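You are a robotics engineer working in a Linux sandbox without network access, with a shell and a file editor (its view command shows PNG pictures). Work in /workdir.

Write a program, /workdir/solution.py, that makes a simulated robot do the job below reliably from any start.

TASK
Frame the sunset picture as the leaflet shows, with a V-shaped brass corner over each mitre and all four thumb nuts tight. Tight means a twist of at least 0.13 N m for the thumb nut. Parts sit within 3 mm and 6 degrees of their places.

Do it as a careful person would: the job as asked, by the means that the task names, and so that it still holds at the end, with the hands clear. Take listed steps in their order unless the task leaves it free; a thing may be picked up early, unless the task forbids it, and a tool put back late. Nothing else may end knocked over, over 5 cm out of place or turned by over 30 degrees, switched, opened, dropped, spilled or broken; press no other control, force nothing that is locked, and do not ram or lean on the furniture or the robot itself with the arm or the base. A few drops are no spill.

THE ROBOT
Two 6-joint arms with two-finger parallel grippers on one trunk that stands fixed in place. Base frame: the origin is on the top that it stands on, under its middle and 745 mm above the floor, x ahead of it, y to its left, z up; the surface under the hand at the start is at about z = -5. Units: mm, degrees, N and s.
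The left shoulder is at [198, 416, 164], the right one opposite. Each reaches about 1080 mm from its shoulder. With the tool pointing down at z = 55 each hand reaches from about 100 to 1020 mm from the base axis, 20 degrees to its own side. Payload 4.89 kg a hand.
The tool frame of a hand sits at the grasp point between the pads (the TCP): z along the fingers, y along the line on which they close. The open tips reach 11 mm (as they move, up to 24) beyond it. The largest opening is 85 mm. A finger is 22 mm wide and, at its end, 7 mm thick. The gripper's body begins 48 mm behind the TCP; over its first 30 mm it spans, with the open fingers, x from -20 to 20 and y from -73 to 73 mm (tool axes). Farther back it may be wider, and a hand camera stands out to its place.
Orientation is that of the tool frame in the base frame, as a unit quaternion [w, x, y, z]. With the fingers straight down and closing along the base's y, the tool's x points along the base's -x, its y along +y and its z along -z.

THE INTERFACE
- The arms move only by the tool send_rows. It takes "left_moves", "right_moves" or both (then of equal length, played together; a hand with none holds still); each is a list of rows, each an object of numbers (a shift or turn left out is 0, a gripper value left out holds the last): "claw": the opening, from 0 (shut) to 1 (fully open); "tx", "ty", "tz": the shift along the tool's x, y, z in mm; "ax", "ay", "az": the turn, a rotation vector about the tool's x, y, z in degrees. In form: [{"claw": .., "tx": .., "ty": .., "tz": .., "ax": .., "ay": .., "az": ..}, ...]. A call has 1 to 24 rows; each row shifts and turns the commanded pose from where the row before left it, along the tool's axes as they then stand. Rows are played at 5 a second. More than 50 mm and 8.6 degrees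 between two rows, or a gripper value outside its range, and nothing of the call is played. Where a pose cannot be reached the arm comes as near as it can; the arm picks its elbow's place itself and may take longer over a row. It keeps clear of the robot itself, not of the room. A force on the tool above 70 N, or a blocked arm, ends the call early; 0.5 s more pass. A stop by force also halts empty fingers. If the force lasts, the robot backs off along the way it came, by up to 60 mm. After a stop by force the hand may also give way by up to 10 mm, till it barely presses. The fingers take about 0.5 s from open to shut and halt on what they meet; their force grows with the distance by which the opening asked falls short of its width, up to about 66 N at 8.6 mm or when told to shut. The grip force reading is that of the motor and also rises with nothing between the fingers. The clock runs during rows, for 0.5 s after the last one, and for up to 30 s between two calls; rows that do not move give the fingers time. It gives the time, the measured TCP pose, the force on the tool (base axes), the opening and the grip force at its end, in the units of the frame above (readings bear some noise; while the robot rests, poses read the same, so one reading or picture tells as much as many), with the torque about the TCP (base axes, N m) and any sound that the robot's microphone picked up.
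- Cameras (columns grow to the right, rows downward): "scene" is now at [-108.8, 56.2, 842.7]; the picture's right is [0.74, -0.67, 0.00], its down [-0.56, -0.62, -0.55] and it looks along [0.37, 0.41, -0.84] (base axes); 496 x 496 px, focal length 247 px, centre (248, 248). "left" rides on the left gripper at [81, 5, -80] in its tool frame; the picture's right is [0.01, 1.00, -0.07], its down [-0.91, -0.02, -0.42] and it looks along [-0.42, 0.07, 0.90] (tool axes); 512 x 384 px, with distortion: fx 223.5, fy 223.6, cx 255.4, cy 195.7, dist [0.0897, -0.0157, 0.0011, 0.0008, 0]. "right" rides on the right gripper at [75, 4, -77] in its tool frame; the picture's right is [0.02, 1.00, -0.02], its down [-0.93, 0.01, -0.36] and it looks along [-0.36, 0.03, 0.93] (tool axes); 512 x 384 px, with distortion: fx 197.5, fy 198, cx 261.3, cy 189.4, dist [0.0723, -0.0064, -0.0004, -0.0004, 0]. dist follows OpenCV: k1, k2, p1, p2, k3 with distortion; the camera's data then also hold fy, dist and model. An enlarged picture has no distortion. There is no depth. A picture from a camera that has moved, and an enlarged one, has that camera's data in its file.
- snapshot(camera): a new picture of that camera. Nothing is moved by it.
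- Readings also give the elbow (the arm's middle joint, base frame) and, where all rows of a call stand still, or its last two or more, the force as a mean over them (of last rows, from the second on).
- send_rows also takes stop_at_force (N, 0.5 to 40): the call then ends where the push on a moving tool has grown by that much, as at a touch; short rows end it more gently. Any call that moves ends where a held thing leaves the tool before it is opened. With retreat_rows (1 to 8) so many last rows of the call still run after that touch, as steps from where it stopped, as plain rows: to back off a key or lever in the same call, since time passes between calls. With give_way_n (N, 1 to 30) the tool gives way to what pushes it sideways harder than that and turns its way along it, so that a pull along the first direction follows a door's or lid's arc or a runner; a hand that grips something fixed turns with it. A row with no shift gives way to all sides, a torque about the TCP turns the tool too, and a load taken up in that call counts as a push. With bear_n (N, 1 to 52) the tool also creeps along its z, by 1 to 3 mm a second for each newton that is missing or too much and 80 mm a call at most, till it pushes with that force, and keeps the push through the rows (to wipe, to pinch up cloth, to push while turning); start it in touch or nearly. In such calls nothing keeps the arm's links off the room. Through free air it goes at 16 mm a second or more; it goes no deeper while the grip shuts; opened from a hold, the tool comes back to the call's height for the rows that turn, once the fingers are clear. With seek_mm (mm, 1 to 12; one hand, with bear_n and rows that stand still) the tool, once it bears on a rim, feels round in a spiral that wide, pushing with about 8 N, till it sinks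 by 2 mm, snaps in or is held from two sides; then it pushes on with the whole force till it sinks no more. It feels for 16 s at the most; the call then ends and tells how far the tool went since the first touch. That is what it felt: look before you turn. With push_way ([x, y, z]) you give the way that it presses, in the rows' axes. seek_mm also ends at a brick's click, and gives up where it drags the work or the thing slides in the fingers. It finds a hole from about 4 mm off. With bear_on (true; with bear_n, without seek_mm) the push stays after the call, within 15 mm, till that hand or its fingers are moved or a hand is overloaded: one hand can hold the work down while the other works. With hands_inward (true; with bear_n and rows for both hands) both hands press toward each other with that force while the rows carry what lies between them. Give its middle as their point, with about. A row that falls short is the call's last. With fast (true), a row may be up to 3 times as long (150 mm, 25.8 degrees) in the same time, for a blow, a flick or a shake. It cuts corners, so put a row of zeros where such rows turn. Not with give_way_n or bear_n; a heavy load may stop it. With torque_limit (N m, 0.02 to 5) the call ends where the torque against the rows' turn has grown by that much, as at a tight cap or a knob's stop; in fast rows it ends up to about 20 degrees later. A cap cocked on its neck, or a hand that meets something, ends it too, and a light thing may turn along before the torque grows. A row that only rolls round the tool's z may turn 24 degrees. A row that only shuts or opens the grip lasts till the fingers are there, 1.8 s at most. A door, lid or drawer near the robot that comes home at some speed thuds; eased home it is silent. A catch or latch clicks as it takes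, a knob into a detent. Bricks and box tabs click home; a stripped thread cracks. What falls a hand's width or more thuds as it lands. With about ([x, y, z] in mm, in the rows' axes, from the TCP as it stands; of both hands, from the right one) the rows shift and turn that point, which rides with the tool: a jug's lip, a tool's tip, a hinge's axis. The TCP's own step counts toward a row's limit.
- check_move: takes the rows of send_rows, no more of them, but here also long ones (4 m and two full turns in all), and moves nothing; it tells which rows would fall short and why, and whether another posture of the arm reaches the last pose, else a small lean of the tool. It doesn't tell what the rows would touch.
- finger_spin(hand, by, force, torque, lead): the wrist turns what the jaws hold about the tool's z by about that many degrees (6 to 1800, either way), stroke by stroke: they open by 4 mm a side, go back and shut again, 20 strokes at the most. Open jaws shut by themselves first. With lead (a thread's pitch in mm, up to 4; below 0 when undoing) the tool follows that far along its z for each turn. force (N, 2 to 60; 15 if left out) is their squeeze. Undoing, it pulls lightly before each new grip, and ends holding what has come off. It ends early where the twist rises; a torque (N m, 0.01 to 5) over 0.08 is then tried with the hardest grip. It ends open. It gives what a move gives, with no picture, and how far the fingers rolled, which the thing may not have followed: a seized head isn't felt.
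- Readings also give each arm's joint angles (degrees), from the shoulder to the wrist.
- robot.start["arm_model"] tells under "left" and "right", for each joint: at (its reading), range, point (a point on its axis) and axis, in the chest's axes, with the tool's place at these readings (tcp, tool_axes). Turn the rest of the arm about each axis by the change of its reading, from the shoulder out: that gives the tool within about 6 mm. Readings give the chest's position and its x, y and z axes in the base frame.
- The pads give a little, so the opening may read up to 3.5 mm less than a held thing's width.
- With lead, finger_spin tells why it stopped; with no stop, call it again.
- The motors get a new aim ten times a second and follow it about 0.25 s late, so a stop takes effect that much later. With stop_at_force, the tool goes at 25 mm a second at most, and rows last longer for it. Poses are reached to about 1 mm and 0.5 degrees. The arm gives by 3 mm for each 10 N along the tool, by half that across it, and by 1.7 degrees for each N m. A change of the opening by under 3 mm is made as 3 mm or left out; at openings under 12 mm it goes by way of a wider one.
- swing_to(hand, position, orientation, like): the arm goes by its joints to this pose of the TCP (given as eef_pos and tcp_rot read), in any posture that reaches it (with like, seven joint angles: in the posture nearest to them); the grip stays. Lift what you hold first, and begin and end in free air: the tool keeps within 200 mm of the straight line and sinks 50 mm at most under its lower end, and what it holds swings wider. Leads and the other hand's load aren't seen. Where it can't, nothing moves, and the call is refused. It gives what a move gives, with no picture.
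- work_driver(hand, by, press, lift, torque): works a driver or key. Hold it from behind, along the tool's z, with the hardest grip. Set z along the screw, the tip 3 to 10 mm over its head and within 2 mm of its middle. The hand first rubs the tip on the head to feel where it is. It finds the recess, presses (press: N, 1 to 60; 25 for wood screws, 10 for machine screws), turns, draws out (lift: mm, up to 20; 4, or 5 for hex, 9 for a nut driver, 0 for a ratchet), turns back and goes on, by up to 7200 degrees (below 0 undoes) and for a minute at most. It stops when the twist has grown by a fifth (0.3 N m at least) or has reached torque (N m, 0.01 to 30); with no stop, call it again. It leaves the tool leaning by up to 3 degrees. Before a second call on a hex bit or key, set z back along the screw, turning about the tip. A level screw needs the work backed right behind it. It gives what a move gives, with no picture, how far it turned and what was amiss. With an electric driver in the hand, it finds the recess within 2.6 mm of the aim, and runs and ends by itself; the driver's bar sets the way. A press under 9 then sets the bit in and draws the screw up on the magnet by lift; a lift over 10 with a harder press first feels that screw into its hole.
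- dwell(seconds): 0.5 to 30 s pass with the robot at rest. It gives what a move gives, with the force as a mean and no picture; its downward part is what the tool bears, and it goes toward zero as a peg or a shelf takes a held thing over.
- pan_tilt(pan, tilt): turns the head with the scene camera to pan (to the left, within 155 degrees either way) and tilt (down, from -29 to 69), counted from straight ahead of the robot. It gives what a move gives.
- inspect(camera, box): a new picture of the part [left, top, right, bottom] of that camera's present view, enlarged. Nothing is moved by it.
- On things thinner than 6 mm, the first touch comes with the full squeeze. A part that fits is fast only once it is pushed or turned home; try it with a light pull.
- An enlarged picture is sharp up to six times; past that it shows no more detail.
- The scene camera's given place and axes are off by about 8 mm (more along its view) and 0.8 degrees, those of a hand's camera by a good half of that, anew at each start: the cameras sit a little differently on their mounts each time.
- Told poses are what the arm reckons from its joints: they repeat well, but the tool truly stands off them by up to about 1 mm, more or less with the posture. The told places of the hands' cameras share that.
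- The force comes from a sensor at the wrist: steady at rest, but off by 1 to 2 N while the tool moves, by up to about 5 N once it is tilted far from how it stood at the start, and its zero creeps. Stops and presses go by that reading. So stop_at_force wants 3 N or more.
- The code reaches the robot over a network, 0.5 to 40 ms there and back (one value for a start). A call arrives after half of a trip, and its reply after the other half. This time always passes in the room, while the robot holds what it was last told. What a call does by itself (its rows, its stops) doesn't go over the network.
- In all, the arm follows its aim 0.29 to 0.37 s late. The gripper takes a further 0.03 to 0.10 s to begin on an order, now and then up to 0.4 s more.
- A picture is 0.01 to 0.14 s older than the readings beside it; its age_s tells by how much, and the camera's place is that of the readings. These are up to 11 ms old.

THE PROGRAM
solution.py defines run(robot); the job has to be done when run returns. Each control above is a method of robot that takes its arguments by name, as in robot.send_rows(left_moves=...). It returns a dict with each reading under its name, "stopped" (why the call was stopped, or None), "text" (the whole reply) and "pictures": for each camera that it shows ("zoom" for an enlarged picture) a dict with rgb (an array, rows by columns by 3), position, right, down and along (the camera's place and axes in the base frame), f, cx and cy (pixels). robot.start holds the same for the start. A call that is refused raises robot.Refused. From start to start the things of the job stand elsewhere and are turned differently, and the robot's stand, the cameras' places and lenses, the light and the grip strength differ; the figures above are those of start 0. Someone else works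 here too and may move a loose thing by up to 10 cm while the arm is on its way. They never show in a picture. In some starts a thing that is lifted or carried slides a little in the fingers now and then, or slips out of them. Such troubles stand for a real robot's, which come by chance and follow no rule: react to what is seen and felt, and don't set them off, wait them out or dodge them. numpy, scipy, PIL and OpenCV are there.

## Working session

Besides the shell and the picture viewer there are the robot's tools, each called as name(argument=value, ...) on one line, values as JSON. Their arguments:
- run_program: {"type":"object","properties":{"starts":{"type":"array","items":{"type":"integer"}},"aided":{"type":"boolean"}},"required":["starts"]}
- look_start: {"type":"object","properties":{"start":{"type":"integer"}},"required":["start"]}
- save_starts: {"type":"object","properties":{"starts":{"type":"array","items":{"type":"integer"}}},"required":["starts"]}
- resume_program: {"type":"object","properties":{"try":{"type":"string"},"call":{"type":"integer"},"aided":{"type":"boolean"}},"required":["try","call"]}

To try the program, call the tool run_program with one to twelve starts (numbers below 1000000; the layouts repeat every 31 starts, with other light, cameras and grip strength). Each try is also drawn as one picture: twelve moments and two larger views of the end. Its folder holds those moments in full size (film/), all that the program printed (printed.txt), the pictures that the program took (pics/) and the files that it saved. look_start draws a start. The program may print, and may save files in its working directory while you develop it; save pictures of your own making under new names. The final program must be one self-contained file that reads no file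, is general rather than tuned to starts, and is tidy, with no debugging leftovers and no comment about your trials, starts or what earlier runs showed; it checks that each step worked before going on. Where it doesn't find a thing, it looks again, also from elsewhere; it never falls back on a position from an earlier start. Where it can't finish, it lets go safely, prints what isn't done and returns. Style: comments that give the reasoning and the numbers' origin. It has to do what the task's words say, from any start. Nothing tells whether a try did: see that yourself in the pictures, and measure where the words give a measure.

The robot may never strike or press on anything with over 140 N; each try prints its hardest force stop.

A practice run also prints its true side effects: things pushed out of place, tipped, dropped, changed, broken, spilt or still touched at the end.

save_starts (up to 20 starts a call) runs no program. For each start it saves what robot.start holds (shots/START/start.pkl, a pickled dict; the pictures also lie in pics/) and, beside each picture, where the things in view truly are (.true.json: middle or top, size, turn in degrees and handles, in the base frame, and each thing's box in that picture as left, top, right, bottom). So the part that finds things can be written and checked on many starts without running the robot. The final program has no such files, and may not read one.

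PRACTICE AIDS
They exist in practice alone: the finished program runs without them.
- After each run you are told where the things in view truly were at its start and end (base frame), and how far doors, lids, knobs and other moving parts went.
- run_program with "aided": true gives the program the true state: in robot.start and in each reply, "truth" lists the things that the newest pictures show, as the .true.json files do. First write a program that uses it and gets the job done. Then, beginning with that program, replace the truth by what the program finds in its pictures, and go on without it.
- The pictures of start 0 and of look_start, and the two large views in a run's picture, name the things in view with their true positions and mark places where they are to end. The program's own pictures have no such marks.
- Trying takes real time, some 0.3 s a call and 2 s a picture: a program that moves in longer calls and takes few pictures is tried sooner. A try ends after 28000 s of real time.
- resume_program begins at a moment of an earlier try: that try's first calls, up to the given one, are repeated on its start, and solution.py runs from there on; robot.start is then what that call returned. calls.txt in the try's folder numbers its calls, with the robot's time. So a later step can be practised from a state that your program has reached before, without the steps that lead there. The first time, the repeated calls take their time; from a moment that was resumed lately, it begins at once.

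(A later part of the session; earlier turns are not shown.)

```bash
cd /workdir && ls src dev runs | head -150 && wc -l src/*.py
```

```text
dev:
_m.py
aim.pkl
aim.py
aim2.py
aimdata.py
b.sh
ba.py
ba2.py
bi.sh
cal0.pkl
cal1.pkl
dat.py
devlib.py
ed.py
ev.py
fits.py
geo.py
geo2.py
inject.py
lay.py
leaf_12.npy
leaf_13.npy
leaf_15.npy
leaf_19.npy
leaf_20.npy
leaf_21.npy
leaf_22.npy
leaf_26.npy
leaf_27.npy
leaf_28.npy
leaf_8.npy
lg.sh
lib0.py
m.png
m0.png
m1.png
m1.py
m2.png
m2.py
m3.png
m3.py
mkthings.py
mm.py
mont.py
off.py
p.sh
p5.py
p6.py
pp.py
probe1.py
show.py
showdata.py
sil.py
sim.py
simall.sh
slides.py
slips.py
stray.pkl
t1.py
t10.py
t11.py
t12.py
t2.py
t20.py
t21.py
t22.py
t23.py
t24.py
t25.py
t26.py
t27.py
t28.py
t29.py
t3.py
t30.py
t31.py
t32.py
t33.py
t34.py
t35.py
t36.py
t37.py
t4.py
t40.py
t40b.py
t41.py
t42.py
t43.py
t44.py
t45.py
t4b.py
t5.py
t6.py
t7.py
t8.py
t9.py
tab.py
tab.txt
tail.py
things_0.pkl
things_10.pkl
things_11.pkl
things_13.pkl
things_21.pkl
things_23.pkl
things_24.pkl
things_25.pkl
things_29.pkl
things_30.pkl
things_6.pkl
things_8.pkl
tr.py
two.sh
v0.py
why.py
x27.npy

runs:
002_start1
004_start1
005_start1
006_start1
007_start27
008_start27
009_start27
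010_start27
011_start27
012_start27
013_start27
014_start27
015_start27
016_start27
017_start27
018_start27
019_start27
020_start27
021_start27
022_start27
023_start27
024_start0
024_start1
024_start12
024_start6
025_start1
026_start62
026_start63
026_start64
026_start65
026_start66
   102 src/a_head.py
   258 src/b_arm.py
   213 src/c_camera.py
   127 src/d_parts.py
   305 src/e_cell.py
   296 src/f_find.py
   163 src/g_survey.py
   326 src/h_sheets.py
   336 src/i_flat.py
   145 src/j_nuts.py
   217 src/k_fallen.py
    38 src/z_main.py
  2526 total
```

```bash
cd /workdir && python3 dev/ev.py 040; for d in runs/040_start*; do echo "== $d"; tail -n 3 $d/printed.txt | cut -c1-300; done
```

```text
040_start130 layout 6 good 11 off ['nut 4/14/0', 'nut 82/11/81', 'nut 145/5/0', 'nut 305/7/0'] troubles 10 sim 1427.2
040_start134 layout 10 good 12 off ['nut 5/14/0', 'nut 5/20/0', 'nut 5/15/0'] troubles 10 sim 1787.8
040_start137 layout 13 good 12 off ['nut 6/10/0', 'nut 6/11/0', 'nut 79/2/0'] troubles 9 sim 1728.8
040_start148 layout 24 good 12 off ['nut 5/22/0', 'nut 5/18/0', 'nut 5/11/0'] troubles 7 sim 1360.2
040_start154 layout 30 good 12 off ['nut 34/7/0', 'nut 6/9/0', 'nut 142/5/0'] troubles 10 sim 1217.7
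040_start170 layout 15 good 10 off ['corner 350/92/90', 'nut 65/14/0', 'nut 107/2/0', 'nut 120/19/0'] troubles 14 sim 1254.4
040_start177 layout 22 good 12 off ['nut 102/11/85', 'nut 122/3/85', 'nut 6/3/0'] troubles 15 sim 2238.1
040_start182 layout 27 good 11 off ['nut 7/12/0', 'nut 7/12/0', 'nut 7/6/0'] troubles 14 sim 1866.7
040_start189 layout 3 good 1 off ['spacer 175/5/13', 'long rail 151/87/0', 'short rail 199/6/0', 'long rail 201/89/0'] troubles 7 sim 587.6
040_start190 layout 4 good 12 off ['nut 108/15/0', 'nut 69/5/0', 'nut 89/16/0'] troubles 8 sim 1173.5
== runs/040_start130
[884] FAILED a thumb nut
[884] NOT DONE from step 17
end step 17 sim 1427 real 2021 cpu 282
== runs/040_start134
end step 19 sim 1788 real 2318 cpu 226
== runs/040_start137
end step 19 sim 1729 real 2370 cpu 401
== runs/040_start148
end step 19 sim 1360 real 1762 cpu 165
== runs/040_start154
[819] FAILED a thumb nut
[819] NOT DONE from step 18
end step 18 sim 1218 real 1694 cpu 149
== runs/040_start170
[836] FAILED a brass corner
[836] NOT DONE from step 15
end step 15 sim 1254 real 1600 cpu 149
== runs/040_start177
[1435] FAILED a thumb nut
[1435] NOT DONE from step 17
end step 17 sim 2238 real 2681 cpu 253
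== runs/040_start182
[1232] FAILED a thumb nut
[1232] NOT DONE from step 19
end step 19 sim 1867 real 2327 cpu 252
== runs/040_start189
[284] FAILED the spacer
[284] NOT DONE from step 4
end step 4 sim 588 real 836 cpu 196
== runs/040_start190
[784] FAILED a thumb nut
[784] NOT DONE from step 16
end step 16 sim 1174 real 1568 cpu 155
```

```bash
cd /workdir && cat src/k_fallen.py src/j_nuts.py src/z_main.py
```

```text
# ---------------------------------------------------------------------------------------------------------------------
# Parts that have fallen, or lie where they cannot be taken, are brought to a clear place and turned right side up.

LEANING, ON_SIDE, OVERTURNED, ON_BACK = 49, 90, 180, 270  # rolls about x; a rail leans on its lip or lies on its back
LEANING_WIDTH = 33.7  # of the rail's 26 x 22 mm section at that roll
NUT_LEANS = (50, -30)  # of the tool, before and after it turns a nut; any farther, the camera would touch the mat


def upright_tool(frame, height, opening):
    """The tool pointing down a frame's z axis, with its tips at this height."""
    return frame @ shift(z=height + tip_reach(opening)) @ DOWN


def nut_tool(height, lean):
    """The tool's pose for turning a nut of this height. The pads take it with their lower corner, to clear the mat."""
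    return upright_tool(lying(0, 0, height / 2, -90) @ turn('y', lean) @ shift(x=-4), -3, 2 * NUT_RADIUS)


def clear_spot(cell, arm, part, grip):
    """A bare place on the mat for a part, with room for the leaning hand that may have to turn it over there."""
    half = part.boxes[..., :2].max((0, 1)) - part.boxes[..., :2].mean((0, 1)) + (20, 35)
    needed, tools = ground_grid(np.eye(4), *(np.arange(-h, h, 5) for h in half)).reshape(-1, 3), [grip]
    if part.kind in RAIL_HALF:
        needed = np.r_[needed, ground_grid(np.eye(4), np.arange(-30, 31, 5), np.arange(-160, -40, 5)).reshape(-1, 3)]
        tools += [upright_tool(shift(z=20) @ turn('x', 60), 0, 0)]
    elif part.kind == 'nut':
        tools += [nut_tool(NUT_HEIGHT, lean) for lean in NUT_LEANS]
    pictures = cell.view(arm, part.centre, 420) + cell.view(arm, apply(cell.leaflet, [*KIT[:2], 0]), 420)
    mat = Map(pictures, [likeness(tones_of(cell, picture), MAT) for picture in pictures], *search_area(cell, 0, None), 5)
    mat.values[part.distance(mat.points, axes=2) < 8] = 0.8
    for other in {cell.panel, *cell.parts} - {part}:
        mat.values[other.distance(mat.points, axes=2) < 8] = -3
    mat.values -= np.float32(np.linalg.norm(mat.points - cell.panel.centre, axis=2) / 2e4)  # best near the frame
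    spots = [spot for yaw in range(0, 360, 15) for spot in mat.slide(needed, NOTHING, [yaw], 0.7)[:12]]
    for mark, spot in best_first(spots):
        if (cell.ease(arm, [spot @ tool for tool in tools]) > 12
                and min(hand_room(cell, part, spot @ tool, 30, cell.table) for tool in tools) > 5):
            log('spot', P(spot), mark)
            return spot
    raise Trouble(f'there is no clear place for the {part.kind}')


def rough_grips(cell, part):
    """(mark, arm, grip, opening) for a part whose pose is only roughly known: wide, and down to what it lies on. A
    leaning rail is 8 mm wider than a standing one, and may be seen 7 mm off."""
    places, spare, grips = [np.eye(4)], (18, 10), []
    if part.kind in RAIL_HALF:
        places, spare = [shift(x * RAIL_HALF[part.kind], 0, -14 * part.scale) for x in (0, -0.4, 0.4)], (28, 16)
    for arm, lean, place in itertools.product(cell.arms, (0, 15, 30), places):
        for grip, _ in grips_of(part, lean):
            tool = part.pose @ place @ grip
            ease = cell.ease(arm, [tool, shift(z=60) @ tool])
            cost = max(12 - ease, 0) + lean / 3 + abs((place @ grip)[0, 3]) / 10 + 2 * (arm is not cell.working)
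            for more in spare if ease > 0 else ():
                room = hand_room(cell, part, tool, grip_width(part) + more, part.pose[2, 3])
                grips.append((min(room, 4) + (more - spare[0] - cost) / 10, arm, place @ grip, grip_width(part) + more))
    return best_first(grips)


def shove(cell, part):
    """Draws a part away from what keeps the fingers off it, pressing on its top: the pads grip better than the mat."""
    def room(way):
        points = apply(shift(*way) @ part.pose, part.hull()[part.hull()[:, 2] > 0])
        return np.min([other.distance(points) for other in (cell.panel, *cell.parts) if other is not part], 0).clip(None, 25).mean()

    top = shift(*apply(part.pose, np.r_[part.boxes[0].mean(0)[:2], part.boxes[0, 1, 2]]))
    ways = [apply(turn('z', angle + 10 * cell.attempt), [30, 0, 0]) for angle in range(0, 360, 30)]
    for way in sorted(ways, key=lambda way: -room(way / 3) - room(way)):
        start = top @ lying(*way / 8, np.degrees(np.arctan2(way[1], way[0])))
        arm, tools = fingertips(cell, [start, shift(*way) @ start], (90, 270))
        if tools:
            log('shove', way)
            cell.travel(arm, shift(z=40) @ tools[0], opening=0)
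            arm.lower(shift(z=-25) @ tools[0], force=3)
            arm.play([shift(*share * way - [0, 0, 1]) @ arm.aim for share in np.linspace(0, 1, 9)], stop_at_force=20)
            arm.rise(45)
            part.pose = shift(*way) @ part.pose
            return
    raise cell.forget(part, 'is out of reach')


def straddle(cell, arm, tool, opening, width, deeper):
    """Lowers the fingers on either side of a part, so much deeper than this pose unless they touch what it lies on. They
    then back off by what they will advance in shutting."""
    cell.travel(arm, shift(z=50) @ tool, opening)
    if arm.lower(shift(z=-deeper) @ tool, force=3, step=4):
        arm.line(shift(z=0.7 + tip_reach(width) - tip_reach(opening)) @ arm.aim)


def set_down(cell, arm, part, pose):
    """Lowers the held part through this pose till it touches, and draws the opened fingers off it."""
    cell.travel(arm, shift(z=25) @ pose @ arm.hold)
    arm.lower(shift(z=-80) @ arm.aim, force=3)
    arm.held, part.pose = None, lying(*pose[:2, 3], cell.table, yaw_of(pose))
    cell.parts.insert(0, part)
    arm.grip(max(arm.opening + 4, 13))
    arm.grip(arm.opening + 4)
    arm.line(arm.aim @ shift(z=-30), 5)
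    arm.rise(40)


def fetch(cell, part):
    """Brings a part to a clear place on the mat, or first draws it clear of what is in the fingers' way."""
    grips = rough_grips(cell, part)
    log('fetch', part.kind, grips and grips[0][0])
    if not grips or grips[0][0] < -3 or part.kind in BAR:
        return shove(cell, part)
    _, arm, grip, opening = grips[0]
    spot = clear_spot(cell, arm, part, grip)
    straddle(cell, arm, part.pose @ grip, opening, grip_width(part), 22)  # its height is known to about 17 mm
    arm.grip(0)
    log('straddle', part.kind, arm.opening / part.scale, apply(arm.pose, [0, 0, tip_reach(arm.opening)])[2] - cell.table)
    if not 0.65 < arm.opening / grip_width(part) < 1.4:
        raise Trouble(f'the fingers missed the fallen {part.kind}')
    lowest = lying(*part.pose[:2, 3], cell.table, yaw_of(part.pose))  # it is carried as if it had reached to the table
    take_up(cell, arm, part, arm.opening, lowest)
    cell.spot = spot
    set_down(cell, arm, part, spot)


def solids_of(part):
    """Convex bodies (their corner points) that make up a nut, or a rail's foot and top."""
    if part.kind == 'nut':
        rings = ((0, NUT_RADIUS - 0.4), DOME[::-1], (NUT_HEIGHT - 0.3, 3))
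        return [part.scale * np.concatenate([circle(0, 0, z, radius, count=20).points for z, radius in rings])]
    return [part.scale * np.array([(end * (RAIL_HALF[part.kind] - RAIL_OUT + y), y, z)
                                   for end in (-1, 1) for y in (inner, RAIL_OUT) for z in (low, RAIL_HEIGHT)])
            for inner, low in ((RAIL_OUT - RAIL_FOOT, 0), (-RAIL_IN, RAIL_HEIGHT - RAIL_LIP))]


def resting(part, roll):
    """The pose of a part that is rolled about its x axis, from the point of the table under its middle."""
    _, y, z = apply(turn('x', roll), np.concatenate(solids_of(part))).T
    return shift(0, -(y.min() + y.max()) / 2, -z.min()) @ turn('x', roll)


def how_it_lies(cell, arm, part):
    """(roll, place) at which a rail or a nut best covers what is not mat in pictures from two sides."""
    pictures, nut, solids = [], part.kind == 'nut', solids_of(part)
    for yaw in yaw_of(part.pose) + np.array([90, -90]):
        seen = (cell.view(arm, part.centre, 220, [(yaw, 40), (yaw + 180, -10), (yaw, 28), (yaw + 180, 2)])
                or cell.view(arm, part.centre, 220))
        pictures += [cell.enlarge(arm, picture, part.bodies(), 20) for picture in seen]
    images = [(0.5 - likeness(tones_of(cell, picture), MAT)) * picture.clear for picture in pictures]

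    def cover(pose):
        masks = [np.zeros(image.shape, np.uint8) for image in images]
        for (picture, mask), solid in itertools.product(zip(pictures, masks), solids):
            cv2.fillConvexPoly(mask, cv2.convexHull(np.int32(8 * picture.project(apply(pose, solid))[0])), 1, shift=3)
        return sum(image[mask > 0].sum() for image, mask in zip(images, masks))

    fits = []
    for roll, yaw in ([(0, 0)] + [(ON_SIDE, yaw) for yaw in range(0, 360, 45)] if nut
                      else itertools.product((0, LEANING, OVERTURNED, ON_BACK), (0, 180))):
        place, rest = lying(*part.centre[:2], cell.table, yaw_of(cell.spot if nut else part.pose) + yaw), resting(part, roll)
        for step in np.kron([[3], [1], [0.3]], np.diag([1, 1, 0, 0, 0, 4 if nut else 0.5])[[1, 0, 5]]):
            poses = [place @ motion(k * step) for k in range(-3, 4)]
            mark, place = best_first((cover(pose @ rest), pose) for pose in poses)[0]
        fits.append((mark, roll, place))
    log('lies', [(roll, round(yaw_of(place)), round(float(mark))) for mark, roll, place in best_first(fits)[:3]])
    _, roll, place = best_first(fits)[0]
    if nut and not roll:
        part.pose = place = lying(*place[:3, 3], yaw_of(cell.spot))
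        roll = OVERTURNED * any(shows_bore(picture, part) for picture in pictures)
    return roll, place


def turning_moves(cell, part, roll):
    """The width by which a part at this roll is taken, and the ways (tool from its place, its new pose) to turn it on."""
    s = part.scale
    if part.kind == 'nut':  # nearly a quarter turn; it tips the rest of the way
        tool = nut_tool((2 * NUT_RADIUS if roll == ON_SIDE else NUT_HEIGHT) * s, NUT_LEANS[0])
        return 2 * NUT_RADIUS * s, [(tool, cell.spot @ resting(part, roll + NUT_LEANS[1] - NUT_LEANS[0]))]
    if roll == LEANING:
        # Held by its two outermost edges and turned upright, it has a finger 9 mm under its foot. So it is stood on the
        # pane, its middle 11 mm from a free edge and the finger outside the panel. It stands from -2 to 7 degrees.
        seats = [turns[0] for kind in RAIL_HALF for turns in cell.free_seats(kind)]
        return LEANING_WIDTH * s, [
            (upright_tool(lying(end * 52 * s, 0, 0, flip), 1, LEANING_WIDTH * s),
             cell.panel.pose @ seat @ lying(0, -14 * s, (RAIL_HEIGHT - RAIL_LIP) * s, 90 * end) @ turn('x', 2))
            for seat in seats for end in (-1, 1) for flip in (0, 180)]
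    # Held by the flange that stands up, it is set on its edge, 7 degrees past its balance, and falls on from there.
    aside, width, tipped = (7, RAIL_LIP, 329) if roll == ON_BACK else (-7, RAIL_FOOT, 236)
    return width * s, [(upright_tool(lying(0, aside * s, 0, flip), 16 * s, width), cell.spot @ resting(part, tipped))
                       for flip in (0, 180)]


def set_right(cell, part):
    """True if a part lies right side up on the clear place. If not, it is brought one step nearer to that."""
    if cell.spot is None or np.linalg.norm((part.pose - cell.spot)[:2, 3]) > 50:
        fetch(cell, part)
        return False
    if part.kind == 'corner':  # its two faces are alike
        return True
    roll, place = how_it_lies(cell, cell.working, part)
    part.pose = place @ resting(part, 0)
    if not roll:
        return True
    if roll == LEANING:
        find_panel_again(cell, cell.working)
    (width, moves), options = turning_moves(cell, part, roll), []
    for arm, (tool, pose) in itertools.product(cell.arms, moves):
        grip = inverse(resting(part, roll)) @ tool
        ease = min(min(cell.ease(arm, [end, shift(z=50) @ end], apply(inverse(grip), part.hull())),
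                       4 * hand_room(cell, part, end, width + 8, cell.table)) for end in (place @ tool, pose @ grip))
        options.append((min(ease, 12), arm, tool, grip, pose))
    ease, arm, tool, grip, pose = best_first(options)[0]
    log('turn', roll, arm.name, ease)
    if ease > 0:
        cell.change_to(arm)
        straddle(cell, arm, place @ tool, width + 12, width, 4 * (roll == LEANING))
        take_up(cell, arm, part, width, place @ resting(part, roll))
        set_down(cell, arm, part, pose)
    else:
        fetch(cell, part)
    return False

# ---------------------------------------------------------------------------------------------------------------------
# Tightening the nuts

# Single readings of the twist scatter by 0.03 N m, so means count: the more readings, the nearer their mean may be to the
# 0.13 asked. From about 0.2 on, weak fingers slip or the whole frame turns.
TIGHT = ((2, 0.32), (4, 0.24), (8, 0.19), (12, 0.17))


def over_stud(cell, place):
    """The tool on a stud's axis. With the tips 3.5 mm over the brass, the pads cover the nut on its whole way down."""
    return shift(*place[:3, 3]) @ shift(z=3.5 + tip_reach(2 * NUT_RADIUS * cell.scale)) @ DOWN


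def stroke_range(cell, arm, tool, room=3):
    """The widest range of the last joint in which the hand can turn about the tool's axis, or None if that is small."""
    joints = arm.chain.solve(lying(*tool[:3, 3], cell.heading(arm, tool[:3, 3])) @ DOWN)
    if joints is None or 3 * arm.chain.slack(joints) < room:
        return None
    runs = [[]]
    for angle in range(-165, 166, 15):
        joints[5] = arm.chain.roll_sign * angle
        if cell.clearance(arm, joints, parked=True) > room + 5:
            runs[-1].append(angle)
        else:
            runs.append([])
    run = max(runs, key=len)
    return (run[0], run[-1]) if len(run) > 7 else None


def twist(arm, width, room, force):
    """Turns on with about this grip force, 2 degrees at a time. True once the nut is tight, False if it runs freely."""
    zeros, twists = [], []
    for _ in range(4):
        arm.play([arm.aim])
        zeros.append(arm.torque[2])
    for squeeze in (2.5, 5.5, 9):  # no harder than need be: hard pads chatter on the knurl, which shakes the frame along
        arm.grip(width - squeeze)
        if arm.reading('grip_force') > force:
            break
    for _ in range(int(room / 2)):
        arm.play([arm.aim @ turn('z', 2)] * 2)
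        twists.append(arm.torque[2] - np.mean(zeros))
        if any(len(twists) >= count and np.mean(twists[-count:]) > enough for count, enough in TIGHT):
            log('twists', squeeze, arm.reading('grip_force'), np.array(twists))
            return True
        if len(twists) >= 16 and np.mean(twists[-8:]) < 0.04:
            break
    log('twists', squeeze, arm.reading('grip_force'), np.array(twists))
    return False


def tighten(cell, nut):
    """Runs a nut down in strokes with a light grip, and then tightens it. It has about 8 turns to go."""
    width, tool = grip_width(nut), over_stud(cell, nut.pose)
    ranges = [(arm, stroke_range(cell, arm, tool)) for arm in cell.arms]
    arm, span = next((pair for pair in ranges if pair[1]), (None, None))
    if arm is None:
        raise Trouble('neither hand can turn this nut')
    cell.change_to(arm)
    joints = arm.chain.solve(lying(*tool[:3, 3], cell.heading(arm, tool[:3, 3])) @ DOWN)
    joints[5] = arm.chain.roll_sign * np.clip(arm.chain.roll_sign * arm.joints[5], *span)
    tool = arm.chain.forward(joints)
    cell.travel(arm, shift(z=30) @ tool, opening=width + 10)
    if arm.lower(tool, step=4) and arm.pose[2, 3] > tool[2, 3] + 2:
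        raise Trouble('the fingers met something beside the nut')
    turned, force = 0, 33
    while turned < 12 * 360 and not nut.done:
        arm.roll(span[0], advance=round(arm.aim[2, 3] - tool[2, 3], 1))
        arm.grip(width - 2.5)
        if abs(arm.opening - width) > 1.7:
            raise cell.forget(nut, 'has left its stud')
        stiff = arm.roll(span[1], advance=1.2, torque_limit=0.08)  # the advance presses the nut into its thread
        turned += arm.chain.roll_sign * arm.joints[5] - span[0]
        log('stroke', round(turned), stiff, arm.opening, arm.force, arm.torque[2])
        arm.grip(width + 8)
        if stiff:
            arm.roll(span[0], advance=round(arm.aim[2, 3] - tool[2, 3], 1))
            nut.done, force = twist(arm, width, min(span[1] - span[0], 80), force), force + 8
            turned += arm.chain.roll_sign * arm.joints[5] - span[0]
            arm.grip(width + 8)
    arm.rise(45)
    if not nut.done:
        raise Trouble('the nut does not get tight')


def slide_frame(cell):
    """Slides the frame by one of its rails, if a stud stands so close to a base that no hand can turn a nut on it."""
    studs = [turns[0] for turns in cell.free_seats('nut')] + [nut.seat for nut in cell.seated('nut') if not nut.done]

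    @functools.lru_cache(maxsize=None)
    def workable(x, y, z, room):
        return any(stroke_range(cell, arm, over_stud(cell, shift(x, y, z)), room) for arm in cell.arms)

    def all_workable(pose, room, grid):
        return all(workable(*np.round((pose @ stud)[:2, 3] / grid) * grid, round((pose @ stud)[2, 3]), room) for stud in studs)

    pictures = find_panel_again(cell, cell.working)  # it may have turned along with the last nut
    if all_workable(cell.panel.pose, 6, 1):
        return
    start = cell.panel.pose
    mat = Map(pictures, [likeness(tones_of(cell, picture), MAT) for picture in pictures], *search_area(cell, 0, start[:3, 3]), 4)
    things = mat.points[(mat.values < 0.5) & (cell.panel.distance(mat.points, axes=2) > 15)]
    moves = []
    for x, y, yaw in itertools.product(range(-140, 141, 10), range(-140, 141, 10), range(-24, 25, 8)):
        moves.append((np.hypot(x, y) + abs(yaw), start @ lying(x, y, 0, yaw)))
    plans = []
    for cost, goal in sorted(moves, key=lambda move: move[0]):
        if plans and cost > -best_first(plans)[0][0]:
            break
        if all_workable(goal, 14, 5):
            swept = np.min([Part('panel', between(start, goal, share), cell.scale).distance(things, axes=2)
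                            for share in (0.25, 0.5, 0.75, 1)], axis=0)
            for arm, rail in itertools.product(cell.arms, cell.seated(*RAIL_HALF)):
                for grip, extra in grips_of(rail, 0)[:2]:
                    if cell.ease(arm, [pose @ rail.seat @ grip for pose in (shift(z=40) @ start, start, goal)]) > 8:
                        extra += 20 * (arm is not cell.working) + 2 * (rail.kind == 'short rail')
                        plans.append((-cost - extra - 4 * np.sum(swept < 10), arm, rail, grip, goal))
    if not plans:
        raise Trouble('there is no place for the frame at which all its nuts can be turned')
    _, arm, rail, grip, goal = best_first(plans)[0]
    log('slide', best_first(plans)[0][0], arm.name, rail.kind, six_of(inverse(start) @ goal))
    cell.change_to(arm)
    hold, width = rail.seat @ grip, grip_width(rail)
    cell.travel(arm, shift(z=25) @ start @ hold, opening=width + 10)
    if arm.lower(start @ hold) and arm.pose[2, 3] > (start @ hold)[2, 3] + 2.5:
        raise Trouble('the fingers met something beside the rail')
    arm.grip(0)
    hold, count = inverse(start) @ arm.aim, int(max(apart(start, goal)[0] / 4, apart(start, goal)[1] / 2)) + 1
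    arm.play([between(start, goal, (i + 1) / count) @ hold for i in range(count)], stop_at_force=25)
    log('slid', arm.force, arm.torque)
    cell.set_panel(lying(*(arm.pose @ inverse(hold))[:2, 3], start[2, 3], yaw_of(arm.pose @ inverse(hold))))
    arm.grip(width + 8)
    arm.rise(40)
    find_panel_again(cell, arm)
    if not all_workable(cell.panel.pose, 6, 1):
        raise Trouble('the frame did not slide far enough')


def screw_on(cell):
    slide_frame(cell)
    if all(nut.done for nut in cell.seated('nut')):
        put_flat(cell, 'nut')
    tighten(cell, cell.seated('nut')[-1])


# ---------------------------------------------------------------------------------------------------------------------
# The job

ATTEMPTS = 9
STEPS = [('finding the kit', get_ready), ('measuring the right camera', call_in_right),
         ('the picture', lay_sheet, 'picture'), ('finding the pane', look_at_pane),
         ('the spacer', put_card, 'spacer'), ('the window mount', put_card, 'mount'), ('the pane', lay_sheet, 'pane'),
         *[('a long rail', put_flat, 'long rail')] * 2, *[('a short rail', put_flat, 'short rail')] * 2,
         ('bringing the studs within reach', slide_frame),
         *[('a brass corner', put_flat, 'corner')] * 4, *[('a thumb nut', screw_on)] * 4]


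def carry_out(cell, name, step, *arguments):
    """Tries a step until it works; after each failure the hand is emptied and lifted. True if it worked."""
    for cell.attempt in range(ATTEMPTS):
        try:
            step(cell, *arguments)
            print(f'Done: {name}.')
            return True
        except Trouble as trouble:
            print(f'Trouble with {name}: {trouble}.')
        for _ in range(2):  # the part may slip while it is being put back
            try:
                let_go(cell, cell.working)
                break
            except Trouble as trouble:
                print(f'Trouble letting go: {trouble}.')
    return False


def run(robot):
    cell = Cell(robot)
    for index, step in enumerate(STEPS):
        if not carry_out(cell, *step):
            print('Not done: ' + ', '.join(name for name, *_ in STEPS[index:]) + '.')
            break
    carry_out(cell, 'taking the hands clear', lambda cell: cell.park(cell.working))
```

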